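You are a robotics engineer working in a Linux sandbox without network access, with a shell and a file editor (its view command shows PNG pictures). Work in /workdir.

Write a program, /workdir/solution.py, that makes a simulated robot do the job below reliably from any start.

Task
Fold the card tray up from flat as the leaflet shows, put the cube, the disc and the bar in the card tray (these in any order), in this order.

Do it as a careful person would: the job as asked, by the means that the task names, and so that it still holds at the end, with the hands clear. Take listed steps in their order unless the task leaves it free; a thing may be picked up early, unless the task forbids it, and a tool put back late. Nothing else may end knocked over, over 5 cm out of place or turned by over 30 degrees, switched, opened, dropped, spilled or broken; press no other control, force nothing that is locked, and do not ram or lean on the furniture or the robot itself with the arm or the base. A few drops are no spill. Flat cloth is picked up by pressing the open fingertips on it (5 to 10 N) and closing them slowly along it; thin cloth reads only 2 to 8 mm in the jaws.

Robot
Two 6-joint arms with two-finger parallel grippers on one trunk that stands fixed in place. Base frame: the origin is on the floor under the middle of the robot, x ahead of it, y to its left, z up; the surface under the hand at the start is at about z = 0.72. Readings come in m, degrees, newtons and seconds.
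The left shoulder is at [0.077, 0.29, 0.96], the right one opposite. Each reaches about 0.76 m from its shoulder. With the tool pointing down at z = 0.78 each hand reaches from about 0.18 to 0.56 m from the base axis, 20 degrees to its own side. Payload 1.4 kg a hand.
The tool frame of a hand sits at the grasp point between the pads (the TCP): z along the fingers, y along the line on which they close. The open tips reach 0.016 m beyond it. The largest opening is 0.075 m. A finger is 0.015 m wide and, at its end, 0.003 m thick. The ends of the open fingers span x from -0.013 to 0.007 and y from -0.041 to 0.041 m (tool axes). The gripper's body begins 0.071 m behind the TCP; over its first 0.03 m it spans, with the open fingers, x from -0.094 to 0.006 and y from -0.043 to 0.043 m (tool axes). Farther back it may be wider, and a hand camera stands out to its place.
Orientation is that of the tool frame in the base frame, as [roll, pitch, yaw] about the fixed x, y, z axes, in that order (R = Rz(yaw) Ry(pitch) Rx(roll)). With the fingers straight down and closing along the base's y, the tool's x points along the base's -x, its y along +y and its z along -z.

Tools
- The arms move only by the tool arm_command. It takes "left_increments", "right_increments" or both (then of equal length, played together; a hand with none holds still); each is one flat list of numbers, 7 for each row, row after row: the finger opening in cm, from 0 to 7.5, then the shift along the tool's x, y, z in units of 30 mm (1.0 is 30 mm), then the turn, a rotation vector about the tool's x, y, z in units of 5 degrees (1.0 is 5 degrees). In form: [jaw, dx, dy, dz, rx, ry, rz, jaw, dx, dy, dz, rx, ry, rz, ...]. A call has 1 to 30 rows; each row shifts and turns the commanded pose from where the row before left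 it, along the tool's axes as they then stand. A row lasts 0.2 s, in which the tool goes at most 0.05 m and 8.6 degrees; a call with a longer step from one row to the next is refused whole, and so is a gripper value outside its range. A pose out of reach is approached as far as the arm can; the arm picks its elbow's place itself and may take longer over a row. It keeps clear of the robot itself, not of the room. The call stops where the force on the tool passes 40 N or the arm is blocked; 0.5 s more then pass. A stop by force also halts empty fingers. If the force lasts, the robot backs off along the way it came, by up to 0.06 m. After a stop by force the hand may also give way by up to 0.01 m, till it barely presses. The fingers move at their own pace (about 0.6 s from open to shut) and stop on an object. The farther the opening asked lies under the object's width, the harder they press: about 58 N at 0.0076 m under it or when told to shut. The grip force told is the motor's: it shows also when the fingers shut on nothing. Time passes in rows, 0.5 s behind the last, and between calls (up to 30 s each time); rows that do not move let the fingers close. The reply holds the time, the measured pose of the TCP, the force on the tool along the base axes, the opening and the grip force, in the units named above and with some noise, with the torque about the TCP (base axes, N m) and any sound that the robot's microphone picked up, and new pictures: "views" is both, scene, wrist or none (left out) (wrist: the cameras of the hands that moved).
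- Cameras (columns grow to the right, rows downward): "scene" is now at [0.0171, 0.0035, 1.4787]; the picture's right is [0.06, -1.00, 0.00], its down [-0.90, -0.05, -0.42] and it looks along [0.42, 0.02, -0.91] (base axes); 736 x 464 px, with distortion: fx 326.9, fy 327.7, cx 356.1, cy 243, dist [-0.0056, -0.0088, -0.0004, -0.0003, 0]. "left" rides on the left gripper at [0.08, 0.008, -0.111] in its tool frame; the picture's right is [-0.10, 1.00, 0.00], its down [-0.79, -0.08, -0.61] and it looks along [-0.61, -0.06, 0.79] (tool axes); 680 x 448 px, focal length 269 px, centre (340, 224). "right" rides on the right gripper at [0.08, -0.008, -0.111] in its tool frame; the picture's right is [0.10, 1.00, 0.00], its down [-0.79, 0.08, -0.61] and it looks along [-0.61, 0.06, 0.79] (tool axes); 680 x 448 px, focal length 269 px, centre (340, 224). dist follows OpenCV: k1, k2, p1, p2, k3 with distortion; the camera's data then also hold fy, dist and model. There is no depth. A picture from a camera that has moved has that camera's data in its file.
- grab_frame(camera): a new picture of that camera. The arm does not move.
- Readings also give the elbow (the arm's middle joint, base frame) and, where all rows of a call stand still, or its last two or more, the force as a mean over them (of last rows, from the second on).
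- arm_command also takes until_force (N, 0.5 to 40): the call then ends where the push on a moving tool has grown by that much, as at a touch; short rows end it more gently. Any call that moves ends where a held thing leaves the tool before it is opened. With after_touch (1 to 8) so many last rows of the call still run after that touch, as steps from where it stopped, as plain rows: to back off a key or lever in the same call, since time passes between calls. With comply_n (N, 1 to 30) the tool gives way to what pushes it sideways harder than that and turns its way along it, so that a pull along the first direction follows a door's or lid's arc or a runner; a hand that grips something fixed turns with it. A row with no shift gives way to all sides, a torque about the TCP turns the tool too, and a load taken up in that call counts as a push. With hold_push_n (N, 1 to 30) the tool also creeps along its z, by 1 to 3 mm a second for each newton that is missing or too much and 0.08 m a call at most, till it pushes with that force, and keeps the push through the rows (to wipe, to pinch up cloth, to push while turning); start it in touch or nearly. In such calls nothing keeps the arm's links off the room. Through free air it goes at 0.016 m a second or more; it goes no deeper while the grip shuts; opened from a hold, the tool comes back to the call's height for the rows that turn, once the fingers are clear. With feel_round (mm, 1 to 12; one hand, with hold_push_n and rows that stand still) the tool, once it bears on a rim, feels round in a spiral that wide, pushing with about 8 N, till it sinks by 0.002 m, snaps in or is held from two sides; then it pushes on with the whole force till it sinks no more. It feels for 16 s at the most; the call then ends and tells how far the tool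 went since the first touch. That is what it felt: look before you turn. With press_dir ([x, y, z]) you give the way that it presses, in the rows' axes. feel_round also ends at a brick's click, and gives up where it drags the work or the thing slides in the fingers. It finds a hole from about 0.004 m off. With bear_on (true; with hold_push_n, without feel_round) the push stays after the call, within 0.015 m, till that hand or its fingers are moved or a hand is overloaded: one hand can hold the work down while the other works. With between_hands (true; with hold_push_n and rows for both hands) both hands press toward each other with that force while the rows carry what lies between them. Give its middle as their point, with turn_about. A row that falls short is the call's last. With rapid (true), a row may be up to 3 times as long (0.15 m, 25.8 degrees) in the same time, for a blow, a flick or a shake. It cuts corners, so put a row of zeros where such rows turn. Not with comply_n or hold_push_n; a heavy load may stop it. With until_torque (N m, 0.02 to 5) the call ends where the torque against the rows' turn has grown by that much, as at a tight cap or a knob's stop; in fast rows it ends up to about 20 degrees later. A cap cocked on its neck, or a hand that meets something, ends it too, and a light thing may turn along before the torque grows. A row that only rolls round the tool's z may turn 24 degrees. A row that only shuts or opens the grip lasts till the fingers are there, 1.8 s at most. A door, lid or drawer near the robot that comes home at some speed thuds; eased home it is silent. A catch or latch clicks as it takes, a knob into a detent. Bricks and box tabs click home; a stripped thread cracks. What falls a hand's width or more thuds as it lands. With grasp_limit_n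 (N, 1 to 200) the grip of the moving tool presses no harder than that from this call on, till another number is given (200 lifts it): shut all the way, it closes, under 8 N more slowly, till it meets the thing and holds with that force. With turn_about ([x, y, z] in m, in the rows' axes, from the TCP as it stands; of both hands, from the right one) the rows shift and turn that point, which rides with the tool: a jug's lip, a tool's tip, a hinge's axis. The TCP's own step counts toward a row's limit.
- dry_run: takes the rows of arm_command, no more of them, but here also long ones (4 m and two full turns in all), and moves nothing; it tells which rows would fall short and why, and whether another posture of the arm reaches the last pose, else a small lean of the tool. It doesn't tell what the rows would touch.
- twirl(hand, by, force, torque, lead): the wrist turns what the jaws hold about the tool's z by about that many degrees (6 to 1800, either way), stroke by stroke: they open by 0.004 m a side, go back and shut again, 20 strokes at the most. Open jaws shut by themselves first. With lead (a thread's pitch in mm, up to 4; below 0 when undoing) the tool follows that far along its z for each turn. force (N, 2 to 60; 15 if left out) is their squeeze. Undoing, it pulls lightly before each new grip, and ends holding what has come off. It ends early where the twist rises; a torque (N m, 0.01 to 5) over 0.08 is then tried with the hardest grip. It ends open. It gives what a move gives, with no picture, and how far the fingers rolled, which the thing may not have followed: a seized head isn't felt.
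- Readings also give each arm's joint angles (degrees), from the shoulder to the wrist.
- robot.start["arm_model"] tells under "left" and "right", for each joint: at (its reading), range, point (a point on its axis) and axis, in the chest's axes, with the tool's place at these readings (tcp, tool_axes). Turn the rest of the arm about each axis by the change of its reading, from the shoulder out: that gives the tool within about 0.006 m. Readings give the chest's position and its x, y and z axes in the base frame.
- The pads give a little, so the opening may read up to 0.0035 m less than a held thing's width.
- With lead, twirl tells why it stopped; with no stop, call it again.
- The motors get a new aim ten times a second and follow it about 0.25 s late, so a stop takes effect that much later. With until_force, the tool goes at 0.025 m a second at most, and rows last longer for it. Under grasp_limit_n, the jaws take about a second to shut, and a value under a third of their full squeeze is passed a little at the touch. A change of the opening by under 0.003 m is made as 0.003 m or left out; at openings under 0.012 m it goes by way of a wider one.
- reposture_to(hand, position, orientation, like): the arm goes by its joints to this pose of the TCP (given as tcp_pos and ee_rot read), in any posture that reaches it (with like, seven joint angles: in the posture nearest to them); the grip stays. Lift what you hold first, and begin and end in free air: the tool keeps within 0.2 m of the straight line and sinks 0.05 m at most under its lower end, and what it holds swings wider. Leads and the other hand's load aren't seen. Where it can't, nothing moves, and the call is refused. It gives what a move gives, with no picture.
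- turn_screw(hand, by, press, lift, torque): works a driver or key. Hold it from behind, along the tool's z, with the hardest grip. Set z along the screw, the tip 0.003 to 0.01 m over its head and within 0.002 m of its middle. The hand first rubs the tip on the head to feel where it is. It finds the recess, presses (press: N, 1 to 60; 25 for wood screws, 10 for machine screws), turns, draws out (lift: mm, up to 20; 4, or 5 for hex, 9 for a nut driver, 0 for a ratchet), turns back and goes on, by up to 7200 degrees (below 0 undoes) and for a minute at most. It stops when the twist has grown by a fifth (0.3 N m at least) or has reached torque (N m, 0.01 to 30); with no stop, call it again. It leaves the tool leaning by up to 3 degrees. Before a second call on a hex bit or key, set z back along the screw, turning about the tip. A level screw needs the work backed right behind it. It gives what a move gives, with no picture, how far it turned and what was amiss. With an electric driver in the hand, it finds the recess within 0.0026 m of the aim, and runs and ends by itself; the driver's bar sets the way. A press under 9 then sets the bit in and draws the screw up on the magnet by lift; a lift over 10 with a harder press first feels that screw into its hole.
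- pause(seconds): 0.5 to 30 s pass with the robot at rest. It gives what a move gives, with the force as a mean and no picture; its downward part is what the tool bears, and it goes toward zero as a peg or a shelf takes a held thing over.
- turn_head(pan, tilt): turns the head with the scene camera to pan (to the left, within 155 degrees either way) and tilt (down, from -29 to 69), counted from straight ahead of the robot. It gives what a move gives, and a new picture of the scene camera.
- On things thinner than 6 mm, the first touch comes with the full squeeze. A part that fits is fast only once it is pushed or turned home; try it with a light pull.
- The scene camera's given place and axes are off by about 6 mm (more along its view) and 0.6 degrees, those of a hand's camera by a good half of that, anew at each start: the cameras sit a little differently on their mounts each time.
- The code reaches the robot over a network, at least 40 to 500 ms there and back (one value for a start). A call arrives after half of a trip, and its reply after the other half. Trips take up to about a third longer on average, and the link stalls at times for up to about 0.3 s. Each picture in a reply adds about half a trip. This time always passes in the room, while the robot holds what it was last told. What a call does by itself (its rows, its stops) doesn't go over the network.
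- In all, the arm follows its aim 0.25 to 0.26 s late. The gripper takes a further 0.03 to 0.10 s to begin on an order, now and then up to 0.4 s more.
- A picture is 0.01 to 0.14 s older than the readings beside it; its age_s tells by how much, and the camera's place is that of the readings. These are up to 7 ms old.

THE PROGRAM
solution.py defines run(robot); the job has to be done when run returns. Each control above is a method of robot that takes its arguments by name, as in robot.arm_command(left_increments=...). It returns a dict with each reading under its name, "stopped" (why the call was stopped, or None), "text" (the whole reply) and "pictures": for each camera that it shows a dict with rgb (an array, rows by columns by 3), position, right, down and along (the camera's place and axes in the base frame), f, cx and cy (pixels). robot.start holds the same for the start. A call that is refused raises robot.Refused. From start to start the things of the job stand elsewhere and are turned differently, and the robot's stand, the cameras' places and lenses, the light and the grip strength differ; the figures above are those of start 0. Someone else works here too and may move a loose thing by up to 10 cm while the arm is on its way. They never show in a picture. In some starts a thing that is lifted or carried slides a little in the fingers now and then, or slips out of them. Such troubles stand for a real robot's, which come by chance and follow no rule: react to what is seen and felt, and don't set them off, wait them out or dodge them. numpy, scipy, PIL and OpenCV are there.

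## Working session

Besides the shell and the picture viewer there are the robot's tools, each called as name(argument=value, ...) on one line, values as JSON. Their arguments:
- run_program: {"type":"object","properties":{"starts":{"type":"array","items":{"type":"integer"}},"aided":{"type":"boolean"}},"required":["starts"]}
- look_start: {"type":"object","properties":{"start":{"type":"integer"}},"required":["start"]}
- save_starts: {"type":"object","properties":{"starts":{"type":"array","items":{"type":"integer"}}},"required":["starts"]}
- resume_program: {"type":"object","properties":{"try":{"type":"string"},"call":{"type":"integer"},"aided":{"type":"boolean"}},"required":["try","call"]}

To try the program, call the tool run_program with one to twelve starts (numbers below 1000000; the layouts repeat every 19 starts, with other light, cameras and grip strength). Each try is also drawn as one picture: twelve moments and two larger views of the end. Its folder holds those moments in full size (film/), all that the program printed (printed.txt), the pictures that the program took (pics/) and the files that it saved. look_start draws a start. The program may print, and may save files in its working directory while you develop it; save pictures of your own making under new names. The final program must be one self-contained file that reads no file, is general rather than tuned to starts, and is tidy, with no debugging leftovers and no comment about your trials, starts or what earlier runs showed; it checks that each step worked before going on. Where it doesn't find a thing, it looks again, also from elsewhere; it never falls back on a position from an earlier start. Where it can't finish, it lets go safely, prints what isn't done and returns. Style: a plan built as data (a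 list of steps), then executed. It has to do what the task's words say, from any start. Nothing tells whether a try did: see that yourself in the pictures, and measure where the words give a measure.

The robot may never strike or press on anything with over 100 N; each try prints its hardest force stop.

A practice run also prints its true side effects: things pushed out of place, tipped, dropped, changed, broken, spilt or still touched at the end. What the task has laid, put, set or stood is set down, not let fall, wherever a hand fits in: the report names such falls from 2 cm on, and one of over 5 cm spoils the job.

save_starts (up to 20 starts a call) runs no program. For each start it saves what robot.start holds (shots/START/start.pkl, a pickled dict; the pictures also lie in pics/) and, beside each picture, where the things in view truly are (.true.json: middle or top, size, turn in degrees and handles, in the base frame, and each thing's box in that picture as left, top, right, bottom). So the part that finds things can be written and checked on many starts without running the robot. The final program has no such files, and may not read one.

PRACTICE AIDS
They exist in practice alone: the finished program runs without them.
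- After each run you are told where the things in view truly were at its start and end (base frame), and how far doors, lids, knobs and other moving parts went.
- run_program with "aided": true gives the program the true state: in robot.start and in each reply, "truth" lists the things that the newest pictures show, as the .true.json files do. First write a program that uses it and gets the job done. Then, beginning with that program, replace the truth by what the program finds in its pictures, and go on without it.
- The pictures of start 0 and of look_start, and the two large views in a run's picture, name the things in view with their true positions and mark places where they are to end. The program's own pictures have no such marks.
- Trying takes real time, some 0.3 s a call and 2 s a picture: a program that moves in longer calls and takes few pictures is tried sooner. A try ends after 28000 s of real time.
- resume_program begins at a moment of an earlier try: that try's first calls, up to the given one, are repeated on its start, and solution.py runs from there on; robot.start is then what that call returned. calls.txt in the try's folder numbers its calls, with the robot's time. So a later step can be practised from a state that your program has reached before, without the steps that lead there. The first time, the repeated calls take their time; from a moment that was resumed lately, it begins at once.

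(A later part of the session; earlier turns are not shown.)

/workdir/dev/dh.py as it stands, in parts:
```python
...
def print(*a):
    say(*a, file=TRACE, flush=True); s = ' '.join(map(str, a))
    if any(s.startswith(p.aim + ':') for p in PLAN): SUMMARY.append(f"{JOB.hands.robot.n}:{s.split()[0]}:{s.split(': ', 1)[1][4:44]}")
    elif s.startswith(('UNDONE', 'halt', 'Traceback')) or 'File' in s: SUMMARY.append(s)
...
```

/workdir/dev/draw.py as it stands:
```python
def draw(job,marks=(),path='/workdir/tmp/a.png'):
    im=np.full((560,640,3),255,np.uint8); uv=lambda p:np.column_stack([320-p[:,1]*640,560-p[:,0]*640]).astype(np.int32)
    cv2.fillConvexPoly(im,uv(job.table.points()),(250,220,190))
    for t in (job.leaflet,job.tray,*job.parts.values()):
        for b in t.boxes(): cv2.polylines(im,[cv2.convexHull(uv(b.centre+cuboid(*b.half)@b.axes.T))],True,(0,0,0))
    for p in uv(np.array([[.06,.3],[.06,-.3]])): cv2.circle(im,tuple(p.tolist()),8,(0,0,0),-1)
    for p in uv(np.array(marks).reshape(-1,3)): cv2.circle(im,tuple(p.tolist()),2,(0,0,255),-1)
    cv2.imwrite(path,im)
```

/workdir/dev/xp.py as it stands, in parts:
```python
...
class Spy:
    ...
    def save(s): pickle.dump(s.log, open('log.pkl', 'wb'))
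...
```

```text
truly, parts that move: card tray right back ear turns from 90 (shut) to 0 (open) degrees: 0 at the start, -14.6 to 150.8 on the way, 89.5 at the end; card tray right outer wall turns from 90 (shut) to 0 (open) degrees: 0 at the start, -0.1 to 90.5 on the way, 89.5 at the end; card tray right wall top turns from 90 (shut) to 0 (open) degrees: 0 at the start, 0 to 93.8 on the way, 92.2 at the end; card tray right inner wall turns from 90 (shut) to 0 (open) degrees: 0 at the start, 0 to 111 on the way, 87 at the end; card tray back wall turns from 90 (shut) to 0 (open) degrees: 0 at the start, 0 to 143.4 on the way, 89.4 at the end; card tray right front ear turns from 90 (shut) to 0 (open) degrees: 0 at the start, -20.9 to 153.3 on the way, 89.5 at the end; card tray front wall turns from 90 (shut) to 0 (open) degrees: 0 at the start, 0 to 145.5 on the way, 89.9 at the end; card tray left back ear turns from 90 (shut) to 0 (open) degrees: 0 at the start, -14.6 to 152.2 on the way, 89.5 at the end
put the cube in the tray: the left hand does not hold what it should
put the cube in the tray: the left hand does not hold what it should
put the cube in the tray: the left hand does not hold what it should
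The tray is folded and holds the three parts.

start 171: the program ran to its end; ended at 1532 s after 519 calls; force stops 0; side effects: none; picture: runs/117_start171/film.png
truly, at the start (base frame, m): card tray middle [0.326, -0.109, 0.721], turned -165.0 degrees; cube middle [0.438, 0.164, 0.736], turned 66.0 degrees; card tray inside top [0.327, -0.113, 0.723], turned -165.0 degrees; disc middle [0.531, 0.146, 0.73], turned 163.0 degrees; bar middle [0.557, 0.08, 0.729], turned 144.0 degrees; card tray back wall middle [0.348, -0.195, 0.721], turned to 0.0 degrees (shut 90.0, open 0.0); card tray left back ear middle [0.466, -0.162, 0.721], turned to 0.0 degrees (shut 90.0, open 0.0); card tray right back ear middle [0.23, -0.225, 0.721], turned to 0.0 degrees (shut 90.0, open 0.0); card tray left outer wall middle [0.446, -0.077, 0.721], turned to 0.0 degrees (shut 90.0, open 0.0); card tray right outer wall middle [0.205, -0.141, 0.721], turned to 0.0 degrees (shut 90.0, open 0.0); card tray front wall middle [0.303, -0.024, 0.721], turned to 0.0 degrees (shut 90.0, open 0.0); card tray left wall top middle [0.475, -0.07, 0.721], turned to 0.0 degrees (shut 90.0, open 0.0); card tray right wall top middle [0.176, -0.149, 0.721], turned to 0.0 degrees (shut 90.0, open 0.0); card tray left inner wall middle [0.504, -0.062, 0.721], turned to 0.0 degrees (shut 90.0, open 0.0); card tray left front ear middle [0.421, 0.006, 0.721], turned to 0.0 degrees (shut 90.0, open 0.0); card tray right inner wall middle [0.147, -0.157, 0.721], turned to 0.0 degrees (shut 90.0, open 0.0)
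truly, at the end (base frame, m): card tray middle [0.353, -0.097, 0.721], turned 86.0 degrees; cube middle [0.348, -0.139, 0.739], turned 72.0 degrees; card tray inside top [0.349, -0.097, 0.723], turned 86.0 degrees; disc middle [0.369, -0.044, 0.733], turned 164.0 degrees; bar middle [0.351, -0.102, 0.732], turned 85.0 degrees; black hose plug middle [0.174, -0.518, 0.727], turned 45.0 degrees; black air hose middle [0.076, -0.421, 0.724]; card tray left wall top middle [0.346, -0.192, 0.774], turned to 92.6 degrees (shut 90.0, open 0.0); red hose plug middle [0.148, -0.558, 0.727], turned 45.0 degrees; red air hose middle [0.043, -0.453, 0.724]; card tray left outer wall middle [0.345, -0.195, 0.748], turned to 89.5 degrees (shut 90.0, open 0.0); card tray left inner wall middle [0.346, -0.188, 0.748], turned to 86.6 degrees (shut 90.0, open 0.0); card tray left front ear middle [0.38, -0.195, 0.747], turned to 89.5 degrees (shut 90.0, open 0.0); yellow hose plug middle [0.115, -0.592, 0.727], turned 45.0 degrees; yellow air hose middle [0.01, -0.486, 0.724]; black hose plug middle [-0.022, -0.322, 0.727], turned -135.0 degrees
truly, parts that move: card tray back wall turns from 90 (shut) to 0 (open) degrees: 0 at the start, 0 to 144.8 on the way, 90.6 at the end; card tray left back ear turns from 90 (shut) to 0 (open) degrees: 0 at the start, -19.1 to 151.6 on the way, 89.5 at the end; card tray right back ear turns from 90 (shut) to 0 (open) degrees: 0 at the start, -19.1 to 152.5 on the way, 89.5 at the end; card tray left outer wall turns from 90 (shut) to 0 (open) degrees: 0 at the start, -0.1 to 90.5 on the way, 89.5 at the end; card tray right outer wall turns from 90 (shut) to 0 (open) degrees: 0 at the start, -1 to 90.5 on the way, 89.5 at the end; card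 tray front wall turns from 90 (shut) to 0 (open) degrees: 0 at the start, 0 to 145.4 on the way, 89.4 at the end; card tray left wall top turns from 90 (shut) to 0 (open) degrees: 0 at the start, 0 to 94 on the way, 92.6 at the end; card tray right wall top turns from 90 (shut) to 0 (open) degrees: 0 at the start, 0 to 93.8 on the way, 92.3 at the end
The tray is folded and holds the three parts.

start 172: the program ran to its end; ended at 1694 s after 564 calls; force stops 0; side effects: none; picture: runs/117_start172/film.png
truly, at the start (base frame, m): card tray middle [0.28, -0.202, 0.721], turned -126.0 degrees; cube middle [0.539, -0.014, 0.736], turned -85.0 degrees; card tray inside top [0.283, -0.204, 0.723], turned -126.0 degrees; disc middle [0.577, 0.087, 0.73], turned 7.0 degrees; bar middle [0.469, 0.1, 0.729], turned -22.0 degrees; leaflet middle [0.577, -0.252, 0.853], turned -118.0 degrees; card tray back wall middle [0.352, -0.254, 0.721], turned to 0.0 degrees (shut 90.0, open 0.0); card tray left back ear middle [0.422, -0.154, 0.721], turned to 0.0 degrees (shut 90.0, open 0.0); card tray right back ear middle [0.279, -0.352, 0.721], turned to 0.0 degrees (shut 90.0, open 0.0); card tray left front ear middle [0.282, -0.052, 0.721], turned to 0.0 degrees (shut 90.0, open 0.0); card tray left outer wall middle [0.354, -0.101, 0.721], turned to 0.0 degrees (shut 90.0, open 0.0); card tray left inner wall middle [0.388, -0.053, 0.721], turned to 0.0 degrees (shut 90.0, open 0.0); card tray left wall top middle [0.371, -0.076, 0.721], turned to 0.0 degrees (shut 90.0, open 0.0); card tray right outer wall middle [0.207, -0.303, 0.721], turned to 0.0 degrees (shut 90.0, open 0.0); card tray right wall top middle [0.189, -0.327, 0.721],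 turned to 0.0 degrees (shut 90.0, open 0.0); card tray front wall middle [0.209, -0.15, 0.721], turned to 0.0 degrees (shut 90.0, open 0.0)
truly, at the end (base frame, m): card tray middle [0.37, -0.052, 0.721], turned 88.0 degrees; cube middle [0.366, -0.104, 0.739], turned -76.0 degrees; card tray inside top [0.366, -0.052, 0.723], turned 88.0 degrees; disc middle [0.369, 0.001, 0.733], turned 6.0 degrees; bar middle [0.366, -0.052, 0.732], turned -91.0 degrees; black hose plug middle [0.139, -0.553, 0.727], turned 45.0 degrees; black air hose middle [0.04, -0.456, 0.724]; card tray left wall top middle [0.367, -0.147, 0.774], turned to 92.4 degrees (shut 90.0, open 0.0); card tray left back ear middle [0.332, -0.146, 0.747], turned to 89.5 degrees (shut 90.0, open 0.0); card tray right wall top middle [0.373, 0.043, 0.774], turned to 92.2 degrees (shut 90.0, open 0.0); card tray right back ear middle [0.338, 0.044, 0.747], turned to 89.5 degrees (shut 90.0, open 0.0); card tray left outer wall middle [0.367, -0.15, 0.748], turned to 89.5 degrees (shut 90.0, open 0.0); card tray left inner wall middle [0.367, -0.143, 0.748], turned to 86.8 degrees (shut 90.0, open 0.0); card tray right outer wall middle [0.373, 0.047, 0.748], turned to 89.5 degrees (shut 90.0, open 0.0); red hose plug middle [0.113, -0.594, 0.727], turned 45.0 degrees; red air hose middle [0.008, -0.489, 0.724]
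truly, parts that move: card tray back wall turns from 90 (shut) to 0 (open) degrees: 0 at the start, 0 to 146 on the way, 89.3 at the end; card tray left back ear turns from 90 (shut) to 0 (open) degrees: 0 at the start, -22.2 to 151.6 on the way, 89.5 at the end; card tray right back ear turns from 90 (shut) to 0 (open) degrees: 0 at the start, -22.2 to 151.9 on the way, 89.5 at the end; card tray left front ear turns from 90 (shut) to 0 (open) degrees: 0 at the start, -19.7 to 151.6 on the way, 89.5 at the end; card tray left outer wall turns from 90 (shut) to 0 (open) degrees: 0 at the start, -1.2 to 90.5 on the way, 89.5 at the end; card tray left inner wall turns from 90 (shut) to 0 (open) degrees: 0 at the start, 0 to 109.8 on the way, 86.8 at the end; card tray left wall top turns from 90 (shut) to 0 (open) degrees: 0 at the start, -0.1 to 93.9 on the way, 92.4 at the end; card tray right outer wall turns from 90 (shut) to 0 (open) degrees: 0 at the start, -0.1 to 90.5 on the way, 89.5 at the end
The tray is folded and holds the three parts.

start 173: the program ran to its end; ended at 1689 s after 612 calls; force stops 1, the hardest at 40 N; side effects: none; picture: runs/117_start173/film.png
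truly, at the start (base frame, m): card tray middle [0.429, -0.195, 0.721], turned -111.0 degrees; cube middle [0.526, 0.097, 0.736], turned -98.0 degrees; card tray inside top [0.433, -0.197, 0.723], turned -111.0 degrees; disc middle [0.707, 0.04, 0.73], turned -138.0 degrees; bar middle [0.657, 0.102, 0.729], turned -77.0 degrees; card tray front wall middle [0.347, -0.164, 0.721], turned to 0.0 degrees (shut 90.0, open 0.0); card tray right front ear middle [0.305, -0.278, 0.721], turned to 0.0 degrees (shut 90.0, open 0.0); card tray left front ear middle [0.392, -0.05, 0.721], turned to 0.0 degrees (shut 90.0, open 0.0); card tray right outer wall middle [0.385, -0.312, 0.721], turned to 0.0 degrees (shut 90.0, open 0.0); card tray left outer wall middle [0.474, -0.078, 0.721], turned to 0.0 degrees (shut 90.0, open 0.0); card tray right wall top middle [0.374, -0.34, 0.721], turned to 0.0 degrees (shut 90.0, open 0.0); card tray left wall top middle [0.484, -0.05, 0.721], turned to 0.0 degrees (shut 90.0, open 0.0); card tray right inner wall middle [0.364, -0.367, 0.721], turned to 0.0 degrees (shut 90.0, open 0.0); card tray back wall middle [0.512, -0.226, 0.721], turned to 0.0 degrees (shut 90.0, open 0.0); card tray left inner wall middle [0.495, -0.023, 0.721], turned to 0.0 degrees (shut 90.0, open 0.0); card tray right back ear middle [0.467, -0.34, 0.721], turned to 0.0 degrees (shut 90.0, open 0.0)
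truly, at the end (base frame, m): card tray middle [0.404, -0.197, 0.721], turned 75.0 degrees; cube middle [0.381, -0.253, 0.739], turned -120.0 degrees; card tray inside top [0.4, -0.196, 0.723], turned 75.0 degrees; disc middle [0.412, -0.151, 0.733], turned -58.0 degrees; bar middle [0.406, -0.199, 0.732], turned -121.0 degrees; black air hose middle [0.147, -0.421, 0.724]; card tray left wall top middle [0.379, -0.289, 0.774], turned to 93.0 degrees (shut 90.0, open 0.0); red air hose middle [0.114, -0.453, 0.724]; card tray left outer wall middle [0.379, -0.292, 0.748], turned to 89.5 degrees (shut 90.0, open 0.0); black hose plug middle [0.245, -0.518, 0.727], turned 45.0 degrees; card tray left inner wall middle [0.38, -0.285, 0.748], turned to 86.2 degrees (shut 90.0, open 0.0); yellow air hose middle [0.081, -0.486, 0.724]; red hose plug middle [0.219, -0.558, 0.727], turned 45.0 degrees; card tray back wall middle [0.345, -0.181, 0.748], turned to 90.2 degrees (shut 90.0, open 0.0); yellow hose plug middle [0.186, -0.592, 0.727], turned 45.0 degrees; card tray front wall middle [0.464, -0.213, 0.748], turned to 89.4 degrees (shut 90.0, open 0.0)
truly, parts that move: card tray front wall turns from 90 (shut) to 0 (open) degrees: 0 at the start, 0 to 142.6 on the way, 89.4 at the end; card tray right front ear turns from 90 (shut) to 0 (open) degrees: 0 at the start, -13 to 151.9 on the way, 89.5 at the end; card tray left front ear turns from 90 (shut) to 0 (open) degrees: 0 at the start, -13 to 151.9 on the way, 89.5 at the end; card tray right outer wall turns from 90 (shut) to 0 (open) degrees: 0 at the start, -0.1 to 90.5 on the way, 89.5 at the end; card tray left outer wall turns from 90 (shut) to 0 (open) degrees: 0 at the start, -0.1 to 90.5 on the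 way, 89.5 at the end; card tray right wall top turns from 90 (shut) to 0 (open) degrees: 0 at the start, -0.1 to 93.8 on the way, 92.1 at the end; card tray left wall top turns from 90 (shut) to 0 (open) degrees: 0 at the start, -0.1 to 94.4 on the way, 93 at the end; card tray right inner wall turns from 90 (shut) to 0 (open) degrees: 0 at the start, -0.1 to 111 on the way, 87.1 at the end
stand the long walls up: the right arm was held up: stopped in row 1 (right hand): the force on the tool passed its limit at 40 N (the readings are from after the stop); the commanded pose is now the measured one
The tray is folded and holds the three parts.
```

```bash
cd /workdir; cmp solution.py dev/bak/solution_117.py && echo same; awk 'NR>=500 {printf "%s:%.1f%s ", $1, $2-p, substr($4,1,1)} {p=$2}' runs/117_start164/calls.txt; echo; ls runs/117_start164/pics | grep png | awk -F_ '$1>=490' | tr '\n' ' '; sed -n 75,110p dev/f7_plan.py
```

```text
same
500:3.1a 501:0.3g 502:3.3a 503:0.2g 504:7.3a 505:0.2g 506:2.3a 507:2.0a 508:6.7a 509:3.2a 510:2.9a 511:3.2a 512:0.3g 513:3.9a 514:0.2g 515:8.4a 516:0.2g 517:2.7a 518:1.4a 519:1.6a 520:1.2a 521:0.9a 522:3.3a 523:2.6a 524:1.3a 525:1.3a 526:6.8a 527:5.1a 528:10.7p 529:5.2a 530:1.7p 531:5.4a 532:1.7p 533:5.1a 534:1.8p 535:3.1a 536:1.5a 537:2.2a 538:1.1a 539:1.0a 540:1.7a 541:1.3a 542:2.6a 543:0.9a 544:4.7a 545:2.2a 546:5.5a 547:4.2a 548:0.2g 549:3.7a 550:0.2g 551:9.1a 552:0.2g 553:4.5a 554:1.7a 555:2.8a 556:5.7a 557:0.2g 558:7.9a 559:0.3g 560:4.6a 561:1.7a 562:2.9a 563:6.4a 564:0.2g 565:14.5a 566:0.7a 567:1.8a 568:1.6a 569:5.3a 570:11.7a 571:0.2g 572:3.2a 573:2.0a 574:5.0a 575:1.3t 576:0.4g 577:2.2g 578:7.8t 579:0.3g 580:2.2g 581:11.6a 582:1.7a 583:2.2a 584:1.7a 585:1.7a 586:4.6a 587:11.6a 588:0.2g 589:8.3a 590:2.2a 591:2.8a 592:1.7a 593:4.8a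 594:1.4t 595:0.4g 596:2.1g 597:11.9a 598:0.3g 599:3.2a 600:2.0a 601:4.9a 602:1.3t 603:0.4g 604:2.1g 605:12.3a 606:1.8a 607:2.5a 608:1.8a 609:1.6a 610:4.6a 611:11.6a 612:0.2g 613:9.3a 614:1.9a 615:5.1a 616:1.5t 617:0.3g 618:2.4g 619:12.6a 620:0.2g 621:9.5a 622:1.5a 623:5.0a 624:1.4t 625:0.4g 626:2.1g 627:11.6a 628:0.2g 629:8.4a 630:1.5a 631:5.1a 632:5.4a 633:0.2g 634:6.5a 635:0.2g 636:2.8a 637:1.4a 638:1.3a 639:1.3a 640:2.2a 641:4.5a 642:1.8a 643:2.3a 644:6.3a 645:0.2g 646:7.7a 647:0.3g 648:2.7a 649:1.4a 650:1.4a 651:1.5a 652:2.1a 653:5.6a 654:0.2g 655:2.9a 656:2.4a 657:3.9a 658:0.2g 659:7.5a 660:0.2g 661:2.9a 662:2.2a 663:5.5a 664:0.3g 665:2.9a 666:2.4a 667:4.5a 668:0.2g 669:6.1t 670:0.4g 671:1.7g 672:4.9t 673:0.4g 674:1.7g 675:4.8t 676:0.4g 677:1.8g 678:4.8t 679:0.4g 680:1.7g 681:4.9t 682:0.3g 683:1.7g 
491_scene.png 493_right.png 510_left.png 512_scene.png 514_right.png 521_right.png 523_scene.png 525_left.png 551_right.png 553_scene.png 555_left.png 562_left.png 564_scene.png 566_right.png 599_left.png 601_scene.png 603_left.png 608_scene.png 610_left.png 615_scene.png 622_right.png 626_scene.png 627_scene.png 628_scene.png 629_scene.png 630_scene.png 631_scene.png 639_right.png 645_scene.png 646_scene.png 647_scene.png 649_right.png 653_scene.png 654_scene.png 655_scene.png 663_right.png 667_scene.png 668_scene.png 669_scene.png 671_right.png 675_scene.png 676_scene.png 677_scene.png 679_right.png 684_right.png 686_right.png 696_scene.png 698_right.png 705_right.png 709_scene.png 711_left.png 715_left.png 719_scene.png 720_scene.png 721_scene.png 722_scene.png 723_scene.png 724_scene.png 725_scene.png 726_scene.png 727_scene.png 728_scene.png 729_scene.png 730_scene.png 731_scene.png 732_scene.png 733_scene.png 734_scene.png     for _, arm, grip, goal in sorted(offers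, key=lambda offer: offer[0])[:400]:
        for lift in [0] if grip[2].press else lifts:
            swept = Frame(np.linspace(start, goal, 16)).world(cloud + UP * max(lift - thing.droop, 0))
            if clearance(swept[2:], boxes + [SHELF]).min() > 6 and can_carry(arm, grip, start, goal, lift, boxes):
                yield arm, grip, goal, lift


def find_move(arms, thing, grips, goals, costs, stations, boxes, lifts, fetching=()):
    """A carry to one of the goals, or else to a station from which another carry leads there, or None.

    If none of the grips reaches the thing, lists of less sure ones may fetch it to a station nearby.
    """
    direct = first(carries(arms, thing, grips, goals, costs, boxes, lifts))
    if direct:
        return direct
    onward, tried = np.full(len(stations), np.inf), [thing.frame.pose]
    for (rank, grip), arm in product(enumerate(grips), arms):
        if np.any(leeway(arm, grip, goals, boxes)[1] > 3):
            left = np.flatnonzero(np.isinf(onward))
            onward[left[leeway(arm, grip, stations[left], boxes)[1] > 10]] = 2 * rank / len(grips)
    useful = np.isfinite(onward) & (apart(stations, thing.frame.pose) > 0.04)
    moves = [carries(arms, thing, ways, stations[useful], onward[useful] * (1 if ways is grips else 0.12), boxes, (25, *lifts))
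             for ways in (grips, *fetching)]
    for move in chain(*moves):
        if apart(move[2], tried).min() > 0.04:
            if first(carries(arms, thing.changed(move[2] - thing.frame.pose), grips, goals, costs, boxes, lifts)):
                return move
            tried.append(move[2])


def viewpoints(arm, points, boxes):
    """Joint aims from which the hand's camera looks at these points, the camera's places and the shares in view."""
    turned, tilt, roll, distance = GAZES.T
    target = points.mean(0)
    R = tool(atan2(*(target - arm.chain.foot)[1::-1]) + turned, tilt, roll)
    eyes = target - R @ SIGHT * distance[:, None]
```

View /workdir/runs/117_start164/film.png

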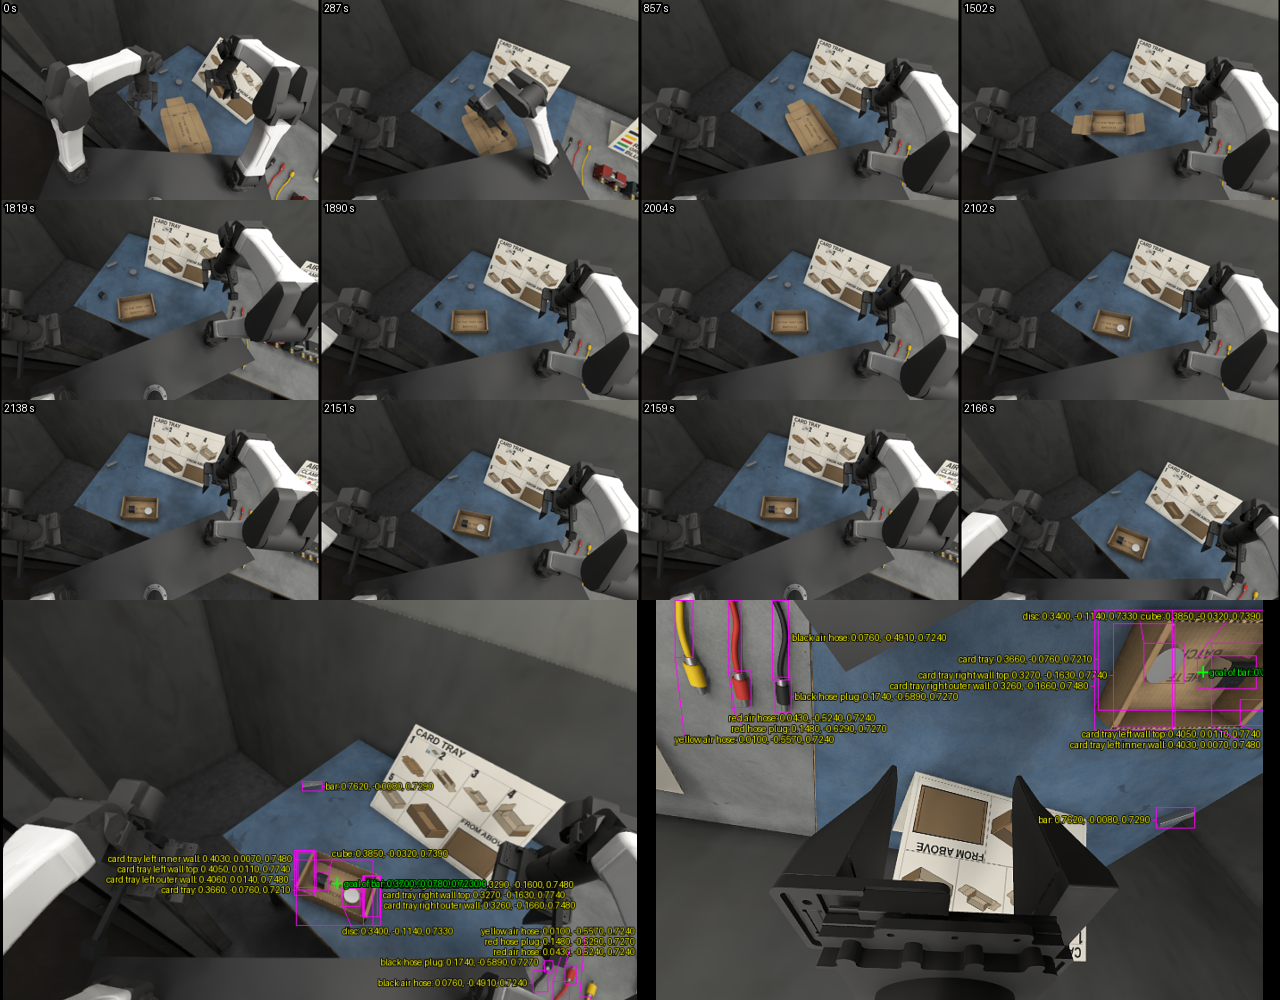

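```bash
cd /workdir; cat > solution.py <<'E'
def run(robot):
    s = robot.start
    print({k: s.get(k) for k in s if k.endswith(('tcp_pos', 'ee_rot', 'ft_force', 'width', 'joint angles', 'elbow')) or k == 'stopped'})
    for cam in ('scene', 'left', 'right'):
        robot.grab_frame(camera=cam)
E
cd dev; python - <<'E'
from PIL import Image
R='/workdir/runs/117_start164/pics/'
ims=[Image.open(R+n+'.png').convert('RGB') for n in ('603_left','610_left','622_right','639_right')]
M=Image.new('RGB',(1360,896))
for k,im in enumerate(ims): M.paste(im,(680*(k%2),448*(k//2)))
M.save('/workdir/tmp/m164.png')
E
```

```text
(no output)
```

resume_program(try="117_start164", call=553, aided=true)

```text
start 164: the program ran to its end; ended at 1738 s after 3 calls; force stops 0; side effects: lab bar is still touched; picture: runs/118_start164/film.png
truly, at the start (base frame, m): card tray middle [0.323, -0.147, 0.721], turned -164.0 degrees; cube middle [0.542, 0.105, 0.736], turned 125.0 degrees; card tray inside top [0.324, -0.151, 0.723], turned -164.0 degrees; disc middle [0.644, -0.122, 0.73], turned 100.0 degrees; bar middle [0.735, -0.018, 0.729], turned -149.0 degrees; card tray back wall middle [0.347, -0.232, 0.721], turned to 0.0 degrees (shut 90.0, open 0.0); card tray left back ear middle [0.464, -0.197, 0.721], turned to 0.0 degrees (shut 90.0, open 0.0); card tray left front ear middle [0.417, -0.03, 0.721], turned to 0.0 degrees (shut 90.0, open 0.0); card tray front wall middle [0.299, -0.062, 0.721], turned to 0.0 degrees (shut 90.0, open 0.0); card tray left outer wall middle [0.443, -0.113, 0.721], turned to 0.0 degrees (shut 90.0, open 0.0); leaflet middle [0.585, -0.424, 0.853], turned -137.0 degrees; card tray left wall top middle [0.472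, -0.105, 0.721], turned to 0.0 degrees (shut 90.0, open 0.0); card tray right back ear middle [0.229, -0.263, 0.721], turned to 0.0 degrees (shut 90.0, open 0.0); card tray left inner wall middle [0.5, -0.097, 0.721], turned to 0.0 degrees (shut 90.0, open 0.0); card tray right outer wall middle [0.203, -0.181, 0.721], turned to 0.0 degrees (shut 90.0, open 0.0); card tray right front ear middle [0.182, -0.096, 0.721], turned to 0.0 degrees (shut 90.0, open 0.0)
truly, at the end (base frame, m): card tray middle [0.384, -0.061, 0.721], turned -101.0 degrees; cube middle [0.542, 0.105, 0.736], turned 125.0 degrees; card tray inside top [0.388, -0.061, 0.723], turned -101.0 degrees; disc middle [0.644, -0.122, 0.73], turned 100.0 degrees; bar middle [0.741, -0.014, 0.729], turned -158.0 degrees; card tray back wall middle [0.445, -0.073, 0.748], turned to 89.4 degrees (shut 90.0, open 0.0); card tray left outer wall middle [0.403, 0.036, 0.748], turned to 89.5 degrees (shut 90.0, open 0.0); card tray left inner wall middle [0.402, 0.029, 0.748], turned to 86.6 degrees (shut 90.0, open 0.0); card tray left wall top middle [0.403, 0.033, 0.774], turned to 92.6 degrees (shut 90.0, open 0.0); black air hose middle [0.076, -0.491, 0.724]; card tray right wall top middle [0.365, -0.154, 0.774], turned to 91.9 degrees (shut 90.0, open 0.0); black hose plug middle [0.174, -0.589, 0.727], turned 45.0 degrees; card tray right outer wall middle [0.365, -0.157, 0.748], turned to 89.5 degrees (shut 90.0, open 0.0); card tray right inner wall middle [0.366, -0.15, 0.748], turned to 87.3 degrees (shut 90.0, open 0.0); red air hose middle [0.043, -0.524, 0.724]; red hose plug middle [0.148, -0.629, 0.727], turned 45.0 degrees
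truly, parts that move: card tray back wall turns from 90 (shut) to 0 (open) degrees: 0 at the start, 0 to 145.2 on the way, 89.4 at the end; card tray left back ear turns from 90 (shut) to 0 (open) degrees: 0 at the start, -19.9 to 152.1 on the way, 89.5 at the end; card tray left front ear turns from 90 (shut) to 0 (open) degrees: 0 at the start, -21.2 to 151.1 on the way, 89.5 at the end; card tray front wall turns from 90 (shut) to 0 (open) degrees: 0 at the start, 0 to 145.6 on the way, 89.4 at the end; card tray left outer wall turns from 90 (shut) to 0 (open) degrees: 0 at the start, -0.1 to 90.5 on the way, 89.5 at the end; card tray left wall top turns from 90 (shut) to 0 (open) degrees: 0 at the start, -0.1 to 93.9 on the way, 92.6 at the end; card tray right back ear turns from 90 (shut) to 0 (open) degrees: 0 at the start, -19.9 to 152.1 on the way, 89.5 at the end; card tray left inner wall turns from 90 (shut) to 0 (open) degrees: 0 at the start, 0 to 110.3 on the way, 86.6 at the end
{'stopped': None, 'left_tcp_pos': [0.7224, -0.0033, 0.7634], 'left_ee_rot': [138.5, 50.8, 96.9], 'left_ft_force': [0.6, -0.4, 2.0], 'left_gripper_width': 0.0, 'left_joint angles': [24.5, 93.9, 0.0, 16.7, 8.0, 81.4, -33.1], 'left_elbow': [0.3179, 0.182, 0.9419], 'right_tcp_pos': [0.2255, -0.3784, 0.9768], 'right_ee_rot': [180.0, 12.3, 154.5], 'right_ft_force': [0.9, -1.1, 0.2], 'right_gripper_width': 0.075, 'right_joint angles': [-25.3, -21.6, 0.0, 121.8, 67.4, 90.0, 0.1], 'right_elbow': [-0.0101, -0.2672, 1.2059]}
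```

View /workdir/tmp/m164.png

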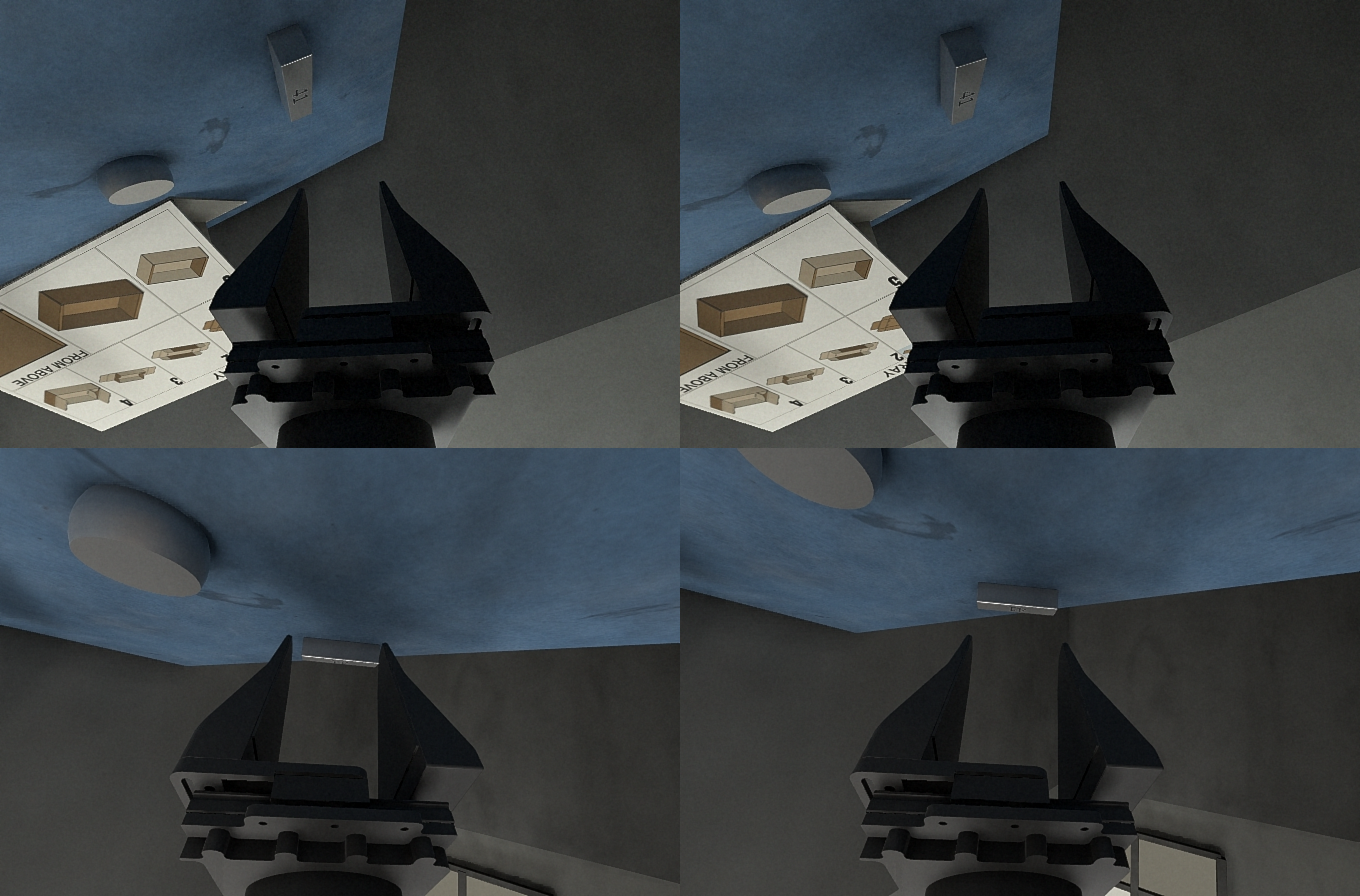

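resume_program(try="117_start164", call=565, aided=true)

```text
start 164: the program ran to its end; ended at 1787 s after 3 calls; force stops 0; side effects: none; picture: runs/119_start164/film.png
truly, at the start (base frame, m): card tray middle [0.323, -0.147, 0.721], turned -164.0 degrees; cube middle [0.542, 0.105, 0.736], turned 125.0 degrees; card tray inside top [0.324, -0.151, 0.723], turned -164.0 degrees; disc middle [0.644, -0.122, 0.73], turned 100.0 degrees; bar middle [0.735, -0.018, 0.729], turned -149.0 degrees; card tray back wall middle [0.347, -0.232, 0.721], turned to 0.0 degrees (shut 90.0, open 0.0); card tray left back ear middle [0.464, -0.197, 0.721], turned to 0.0 degrees (shut 90.0, open 0.0); card tray left front ear middle [0.417, -0.03, 0.721], turned to 0.0 degrees (shut 90.0, open 0.0); card tray front wall middle [0.299, -0.062, 0.721], turned to 0.0 degrees (shut 90.0, open 0.0); card tray left outer wall middle [0.443, -0.113, 0.721], turned to 0.0 degrees (shut 90.0, open 0.0); leaflet middle [0.585, -0.424, 0.853], turned -137.0 degrees; card tray left wall top middle [0.472, -0.105, 0.721], turned to 0.0 degrees (shut 90.0, open 0.0); card tray right back ear middle [0.229, -0.263, 0.721], turned to 0.0 degrees (shut 90.0, open 0.0); card tray left inner wall middle [0.5, -0.097, 0.721], turned to 0.0 degrees (shut 90.0, open 0.0); card tray right outer wall middle [0.203, -0.181, 0.721], turned to 0.0 degrees (shut 90.0, open 0.0); card tray right front ear middle [0.182, -0.096, 0.721], turned to 0.0 degrees (shut 90.0, open 0.0)
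truly, at the end (base frame, m): card tray middle [0.384, -0.061, 0.721], turned -101.0 degrees; cube middle [0.542, 0.105, 0.736], turned 125.0 degrees; card tray inside top [0.388, -0.061, 0.723], turned -101.0 degrees; disc middle [0.644, -0.122, 0.73], turned 100.0 degrees; bar middle [0.762, -0.008, 0.729], turned -169.0 degrees; card tray back wall middle [0.445, -0.073, 0.748], turned to 89.4 degrees (shut 90.0, open 0.0); card tray left inner wall middle [0.402, 0.029, 0.748], turned to 86.6 degrees (shut 90.0, open 0.0); card tray left wall top middle [0.403, 0.033, 0.774], turned to 92.6 degrees (shut 90.0, open 0.0); card tray left outer wall middle [0.403, 0.036, 0.748], turned to 89.5 degrees (shut 90.0, open 0.0); card tray right inner wall middle [0.366, -0.15, 0.748], turned to 87.3 degrees (shut 90.0, open 0.0); card tray right wall top middle [0.365, -0.154, 0.774], turned to 91.9 degrees (shut 90.0, open 0.0); card tray right outer wall middle [0.365, -0.157, 0.748], turned to 89.5 degrees (shut 90.0, open 0.0); card tray front wall middle [0.323, -0.049, 0.748], turned to 89.4 degrees (shut 90.0, open 0.0); leaflet middle [0.585, -0.424, 0.853], turned -137.0 degrees
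truly, parts that move: card tray back wall turns from 90 (shut) to 0 (open) degrees: 0 at the start, 0 to 89.4 on the way, 89.4 at the end; card tray left back ear turns from 90 (shut) to 0 (open) degrees: 0 at the start, 0 to 0 on the way, 0 at the end; card tray left front ear turns from 90 (shut) to 0 (open) degrees: 0 at the start, 0 to 0 on the way, 0 at the end; card tray front wall turns from 90 (shut) to 0 (open) degrees: 0 at the start, 0 to 89.4 on the way, 89.4 at the end; card tray left outer wall turns from 90 (shut) to 0 (open) degrees: 0 at the start, 0 to 89.5 on the way, 89.5 at the end; card tray left wall top turns from 90 (shut) to 0 (open) degrees: 0 at the start, 0 to 92.6 on the way, 92.6 at the end; card tray right back ear turns from 90 (shut) to 0 (open) degrees: 0 at the start, 0 to 0 on the way, 0 at the end; card tray left inner wall turns from 90 (shut) to 0 (open) degrees: 0 at the start, 0 to 86.6 on the way, 86.6 at the end
{'stopped': 'stopped in row 23 (right hand): the arm was blocked; the commanded pose is now the measured one', 'left_tcp_pos': [0.236, 0.2686, 0.9808], 'left_ee_rot': [179.9, 12.1, 170.1], 'left_ft_force': [0.0, 0.1, 0.1], 'left_gripper_width': 0.075, 'left_joint angles': [10.1, -22.3, 0.0, 121.3, 68.9, 90.1, 0.2], 'left_elbow': [-0.0191, 0.314, 1.2039], 'right_tcp_pos': [0.6764, -0.0158, 0.7931], 'right_ee_rot': [-178.5, 48.1, -167.7], 'right_ft_force': [-7.4, -4.2, -2.9], 'right_gripper_width': 0.05, 'right_joint angles': [27.1, 82.7, 0.0, 22.5, 27.9, 102.4, 10.1], 'right_elbow': [0.3109, -0.1712, 0.9939]}
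```

```bash
cd /workdir/dev; sed -n '/^def gauge/,/^$/p' f3_see.py; sed -n '/^class Bar/,/^class Leaflet/p' f2_things.py | head -70; sed -n '/^def tool/,/^$/p' f1_base.py; grep -n "^TOP\|^SHELF\|^SHOULDERS\|^TABLE" f[1-8]_*.py; sed -n '/def withdraw/,$p' f5_move.py >/dev/null; head -30 t_far.py
```

```text
def gauge(view, part):
    """Fits a part to its edges in a near view. Gives it, and how many mm lower than expected its size shows it to lie."""
    images, sunk = (1.5 * np.log(view.light + 10), 0.5 * view.hue), 0
    ray = part.face().mean(0) - view.pos
    for step, depths in ((1.5, np.arange(-12, 19, 3)), (0.5, np.arange(-3, 3.1, 0.75))):
        outlines = [(points, *along_outline(view, part, points, 0.005)) for points in (part.points(), part.face())]
        edge = part.frame.local(np.concatenate([weights @ points for points, weights, _ in outlines]))
        across = np.concatenate([normals for _, _, normals in outlines]) * (step + 1)
        turns = [0] if isinstance(part, Disc) else np.arange(-4, 5, 2) * step
        trials = grid(*[np.arange(-6, 7) * step / 1000] * 2, turns, depths)
        shifts, sinks = trials[:, :3] - trials[:, 3:] * ray * (1, 1, 0) / ray[2] / 1000, sunk + trials[:, 3]
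        uv = view.project(Frame(part.frame.pose + shifts).world(edge - UP * sinks[:, None, None]))
        contrast = np.hypot(*[view.at(image, uv + across) - view.at(image, uv - across) for image in images])
        best = np.argmax(np.log(np.tanh(contrast / 0.6).mean(1) + 1e-6) - (sinks * ray[2] / 6) ** 2)
        part, sunk = part.changed(shifts[best]), sinks[best]
    return part, sunk

class Bar(Part):
    name, size, bevel, period, black = 'bar', np.array([70.0, 18.0, 18.0]), 0.5, 180, False


class Disc(Part):
    name, size, bevel, period, black = 'disc', np.array([45.0, 45.0, 20.0]), 1.3, 15, False

    def corners(self):
        around, z = grid(np.arange(0, 360, 15), (0, self.size[2])).T
        return np.stack([cos(around) * self.size[0] / 2, sin(around) * self.size[0] / 2, z], -1)


class Table(Thing):
    """The convex hull of places (x, y) on the table top."""

    def __init__(self, places):
        super().__init__((0, 0, 0))
        self.hull = ConvexHull(places)
        low, high = self.hull.min_bound, self.hull.max_bound
        self.middle, self.span = (low + high) / 2, (high - low).max() / 2

    def corners(self):
        return self.hull.points[self.hull.vertices] @ np.eye(2, 3) * 1000

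    def inside(self, points):
        """How many mm from the edge the points lie."""
        return -1000 * (points[..., :2] @ self.hull.equations[:, :2].T + self.hull.equations[:, 2]).max(-1)


class Leaflet(Thing):
def tool(heading, tilt=0, roll=0):
    """Tool axes from the hand's heading, the fingers' lean toward it, and their lean to its left."""
    return rz(heading) @ ry(-np.asarray(tilt)) @ rx(roll) @ np.diag([-1.0, 1.0, -1.0])

f1_base.py:22:TABLE = 0.72
f1_base.py:127:TOP = Box(UP * (TABLE - 0.1), np.eye(3), np.array([1.5, 1.5, 0.1]))
f1_base.py:128:SHELF = Box(np.array([0.0, 0.0, 0.825]), np.eye(3), np.array([0.158, 0.5, 0.033]))      # the robot's own
f1_base.py:129:SHOULDERS = [Box(np.array([0.06, y, 0.94]), np.eye(3), np.array([0.095, 0.07, 0.09])) for y in (0.3, -0.3)]
exec(open('t_pic.py').read())
job=job_at('090:105',580)
for hand,ang in (('left',-20),('right',20)):
  arm=job.hands.cameras[hand]
  for kind in PARTS:
    for yaw in (0,20,45) if kind is not Disc else (0,):
        ds=np.arange(0.64,0.76,0.002); poses=np.c_[arm.chain.foot[:2]+ds[:,None]*np.array([cos(ang),sin(ang)]),np.full(len(ds),ang+yaw)]
        G=far_grips(kind(poses[0])); best=np.full(len(ds),-1)
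        for i,g in reversed(list(enumerate(G))): best[leeway(arm,g,poses,[])[1]>3]=i
        n=len(G)//9; print(hand,kind.name,yaw,{int(k):int(ds[best//n==k].max()*1000) for k in set(best//n) if k>=0})
```

```bash
cd /workdir; ls runs/118_start164/pics | tail -8; python - <<'E'
from PIL import Image, ImageOps
import glob
f=sorted(glob.glob('/workdir/runs/118_start164/pics/*_left.png'))[-1]
im=Image.open(f).convert('RGB').crop((200,60,480,300)).resize((840,720),Image.LANCZOS).point(lambda v:min(255,int(255*(v/255)**0.6)))
im.save('/workdir/tmp/m164.png')
E
cat dev/t_pic.py | head -30
```

```text
614_scene.json
614_scene.png
615_left.json
615_left.png
616_right.json
616_right.png
"""dev: view(run, n) -> the View of call n, with calibration and hidden arms; load(run, n) -> state"""
import sys,pickle,json,glob,re,os,numpy as np
exec(''.join(open(f'/workdir/dev/{f}.py').read() for f in 'f1_base f2_things f3_see f4_arm f5_move f6_folds f7_plan f8_job'.split()))
np.set_printoptions(precision=1,suppress=True,linewidth=200)
def load(run,n=9999):
    run='/workdir/runs/'+run.replace(':','_start')
    k=max(k for f in glob.glob(run+'/state_*.pkl') if (k:=int(re.findall(r'state_(\d+)',f)[0]))<n); return pickle.load(open(f'{run}/state_{k}.pkl','rb'))
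def views(run):
    d=load(run); run='/workdir/runs/'+run.replace(':','_start'); arms={}
    for h,v in zip(HANDS,d['arms']): arms[h]=Arm(d['start'],h); arms[h].__dict__.update(v)
    head=Head(); head.__dict__.update(d['head'])
    G=pickle.load(open(run+'/log.pkl','rb')); F=sorted(glob.glob(run+'/pics/*.png'),key=lambda f:int(f.split('/')[-1].split('_')[0])); F=F[-sum(bool(g[3].get('pictures')) for g in G):]; k=-1; last={}; out={}
    for n,name,kw,o in G:
        last={**last,**o}
        if not o.get('pictures'): continue
        k+=1
        def make(c=kw.get('camera','scene'),f=F[k],last=last):
            for a in arms.values(): a.read(last)
            pic=json.load(open(f[:-3]+'json')); pic['rgb']=cv2.imread(f)[...,::-1]; v=(head if c=='scene' else arms[c]).view(pic); v.hide_shelf(); v.rgb=pic['rgb']; v.truth={t['name']:t for t in last.get('truth',[])}
            for a in arms.values(): v.hide(a.balls(a.q,a.width),RADII+.003)
            return v
        make.camera=kw.get('camera','scene'); out[n]=make
    return out
def paint(v,things,image=None,r=None,z=3):
    im=np.clip(v.rgb[...,::-1]*1.5,0,255).astype(np.uint8).copy() if image is None else cv2.cvtColor(((image+1)*127).astype(np.uint8),cv2.COLOR_GRAY2BGR)
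    x,y=v.project(things[0].frame.origin+UP*.01).astype(int) if r else (0,0)
    if r: im=cv2.getRectSubPix(im,(2*r,2*r),(float(x)-.5,float(y)-.5))
    im=cv2.resize(im,None,fx=z,fy=z,interpolation=cv2.INTER_CUBIC)
    for th,col in zip(things,((0,255,0),(0,0,255),(255,128,0))):
        uv=(v.project(th.points())-((x-r,y-r) if r else 0)+.5)*z
```

View /workdir/tmp/m164.png

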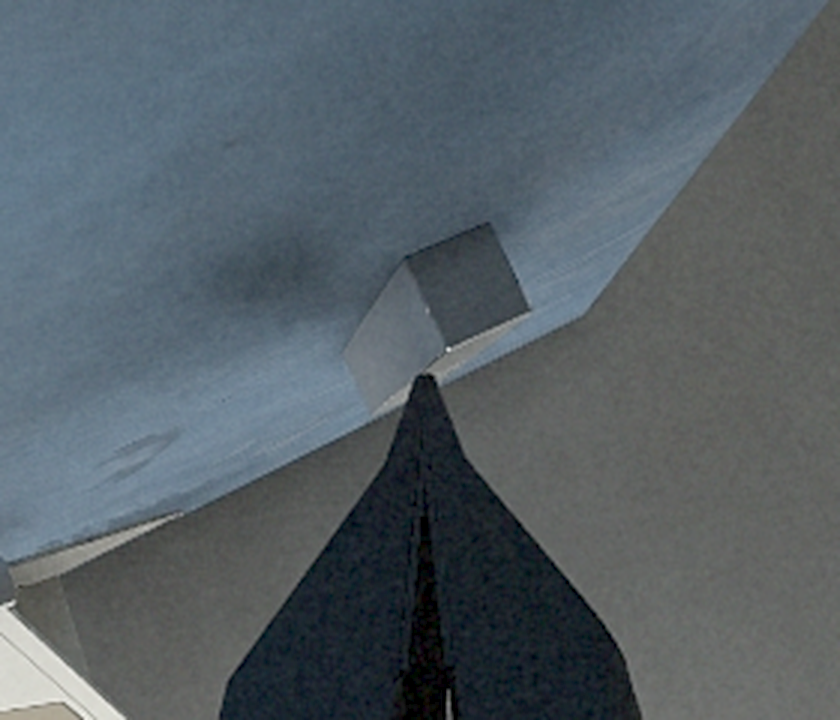

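```bash
cd /workdir; cat > solution.py <<'E'
import numpy as np
from scipy.spatial.transform import Rotation
def run(robot):
    s = robot.start
    R = Rotation.from_euler('xyz', s['left_ee_rot'], degrees=True).as_matrix()
    up = R.T @ [0, 0, 1] / 0.03
    for d in (0, -4, -4, -4, -4, 16, 4, 4, 4, 4):
        o = robot.arm_command(left_increments=[4.2, *(up * d / 1000), 0, 0, 0] + [4.2, 0, 0, 0, 0, 0, 0] * 2, views='wrist' if d in (0, 16) else 'none')
        print(d, o['left_tcp_pos'], o['left_ee_rot'], o['left_ft_force'], o['left_wrist_torque'], o['left_joint angles'][1::2], o['stopped'], 'reach' in o['text'])
E
```

```text
(no output)
```

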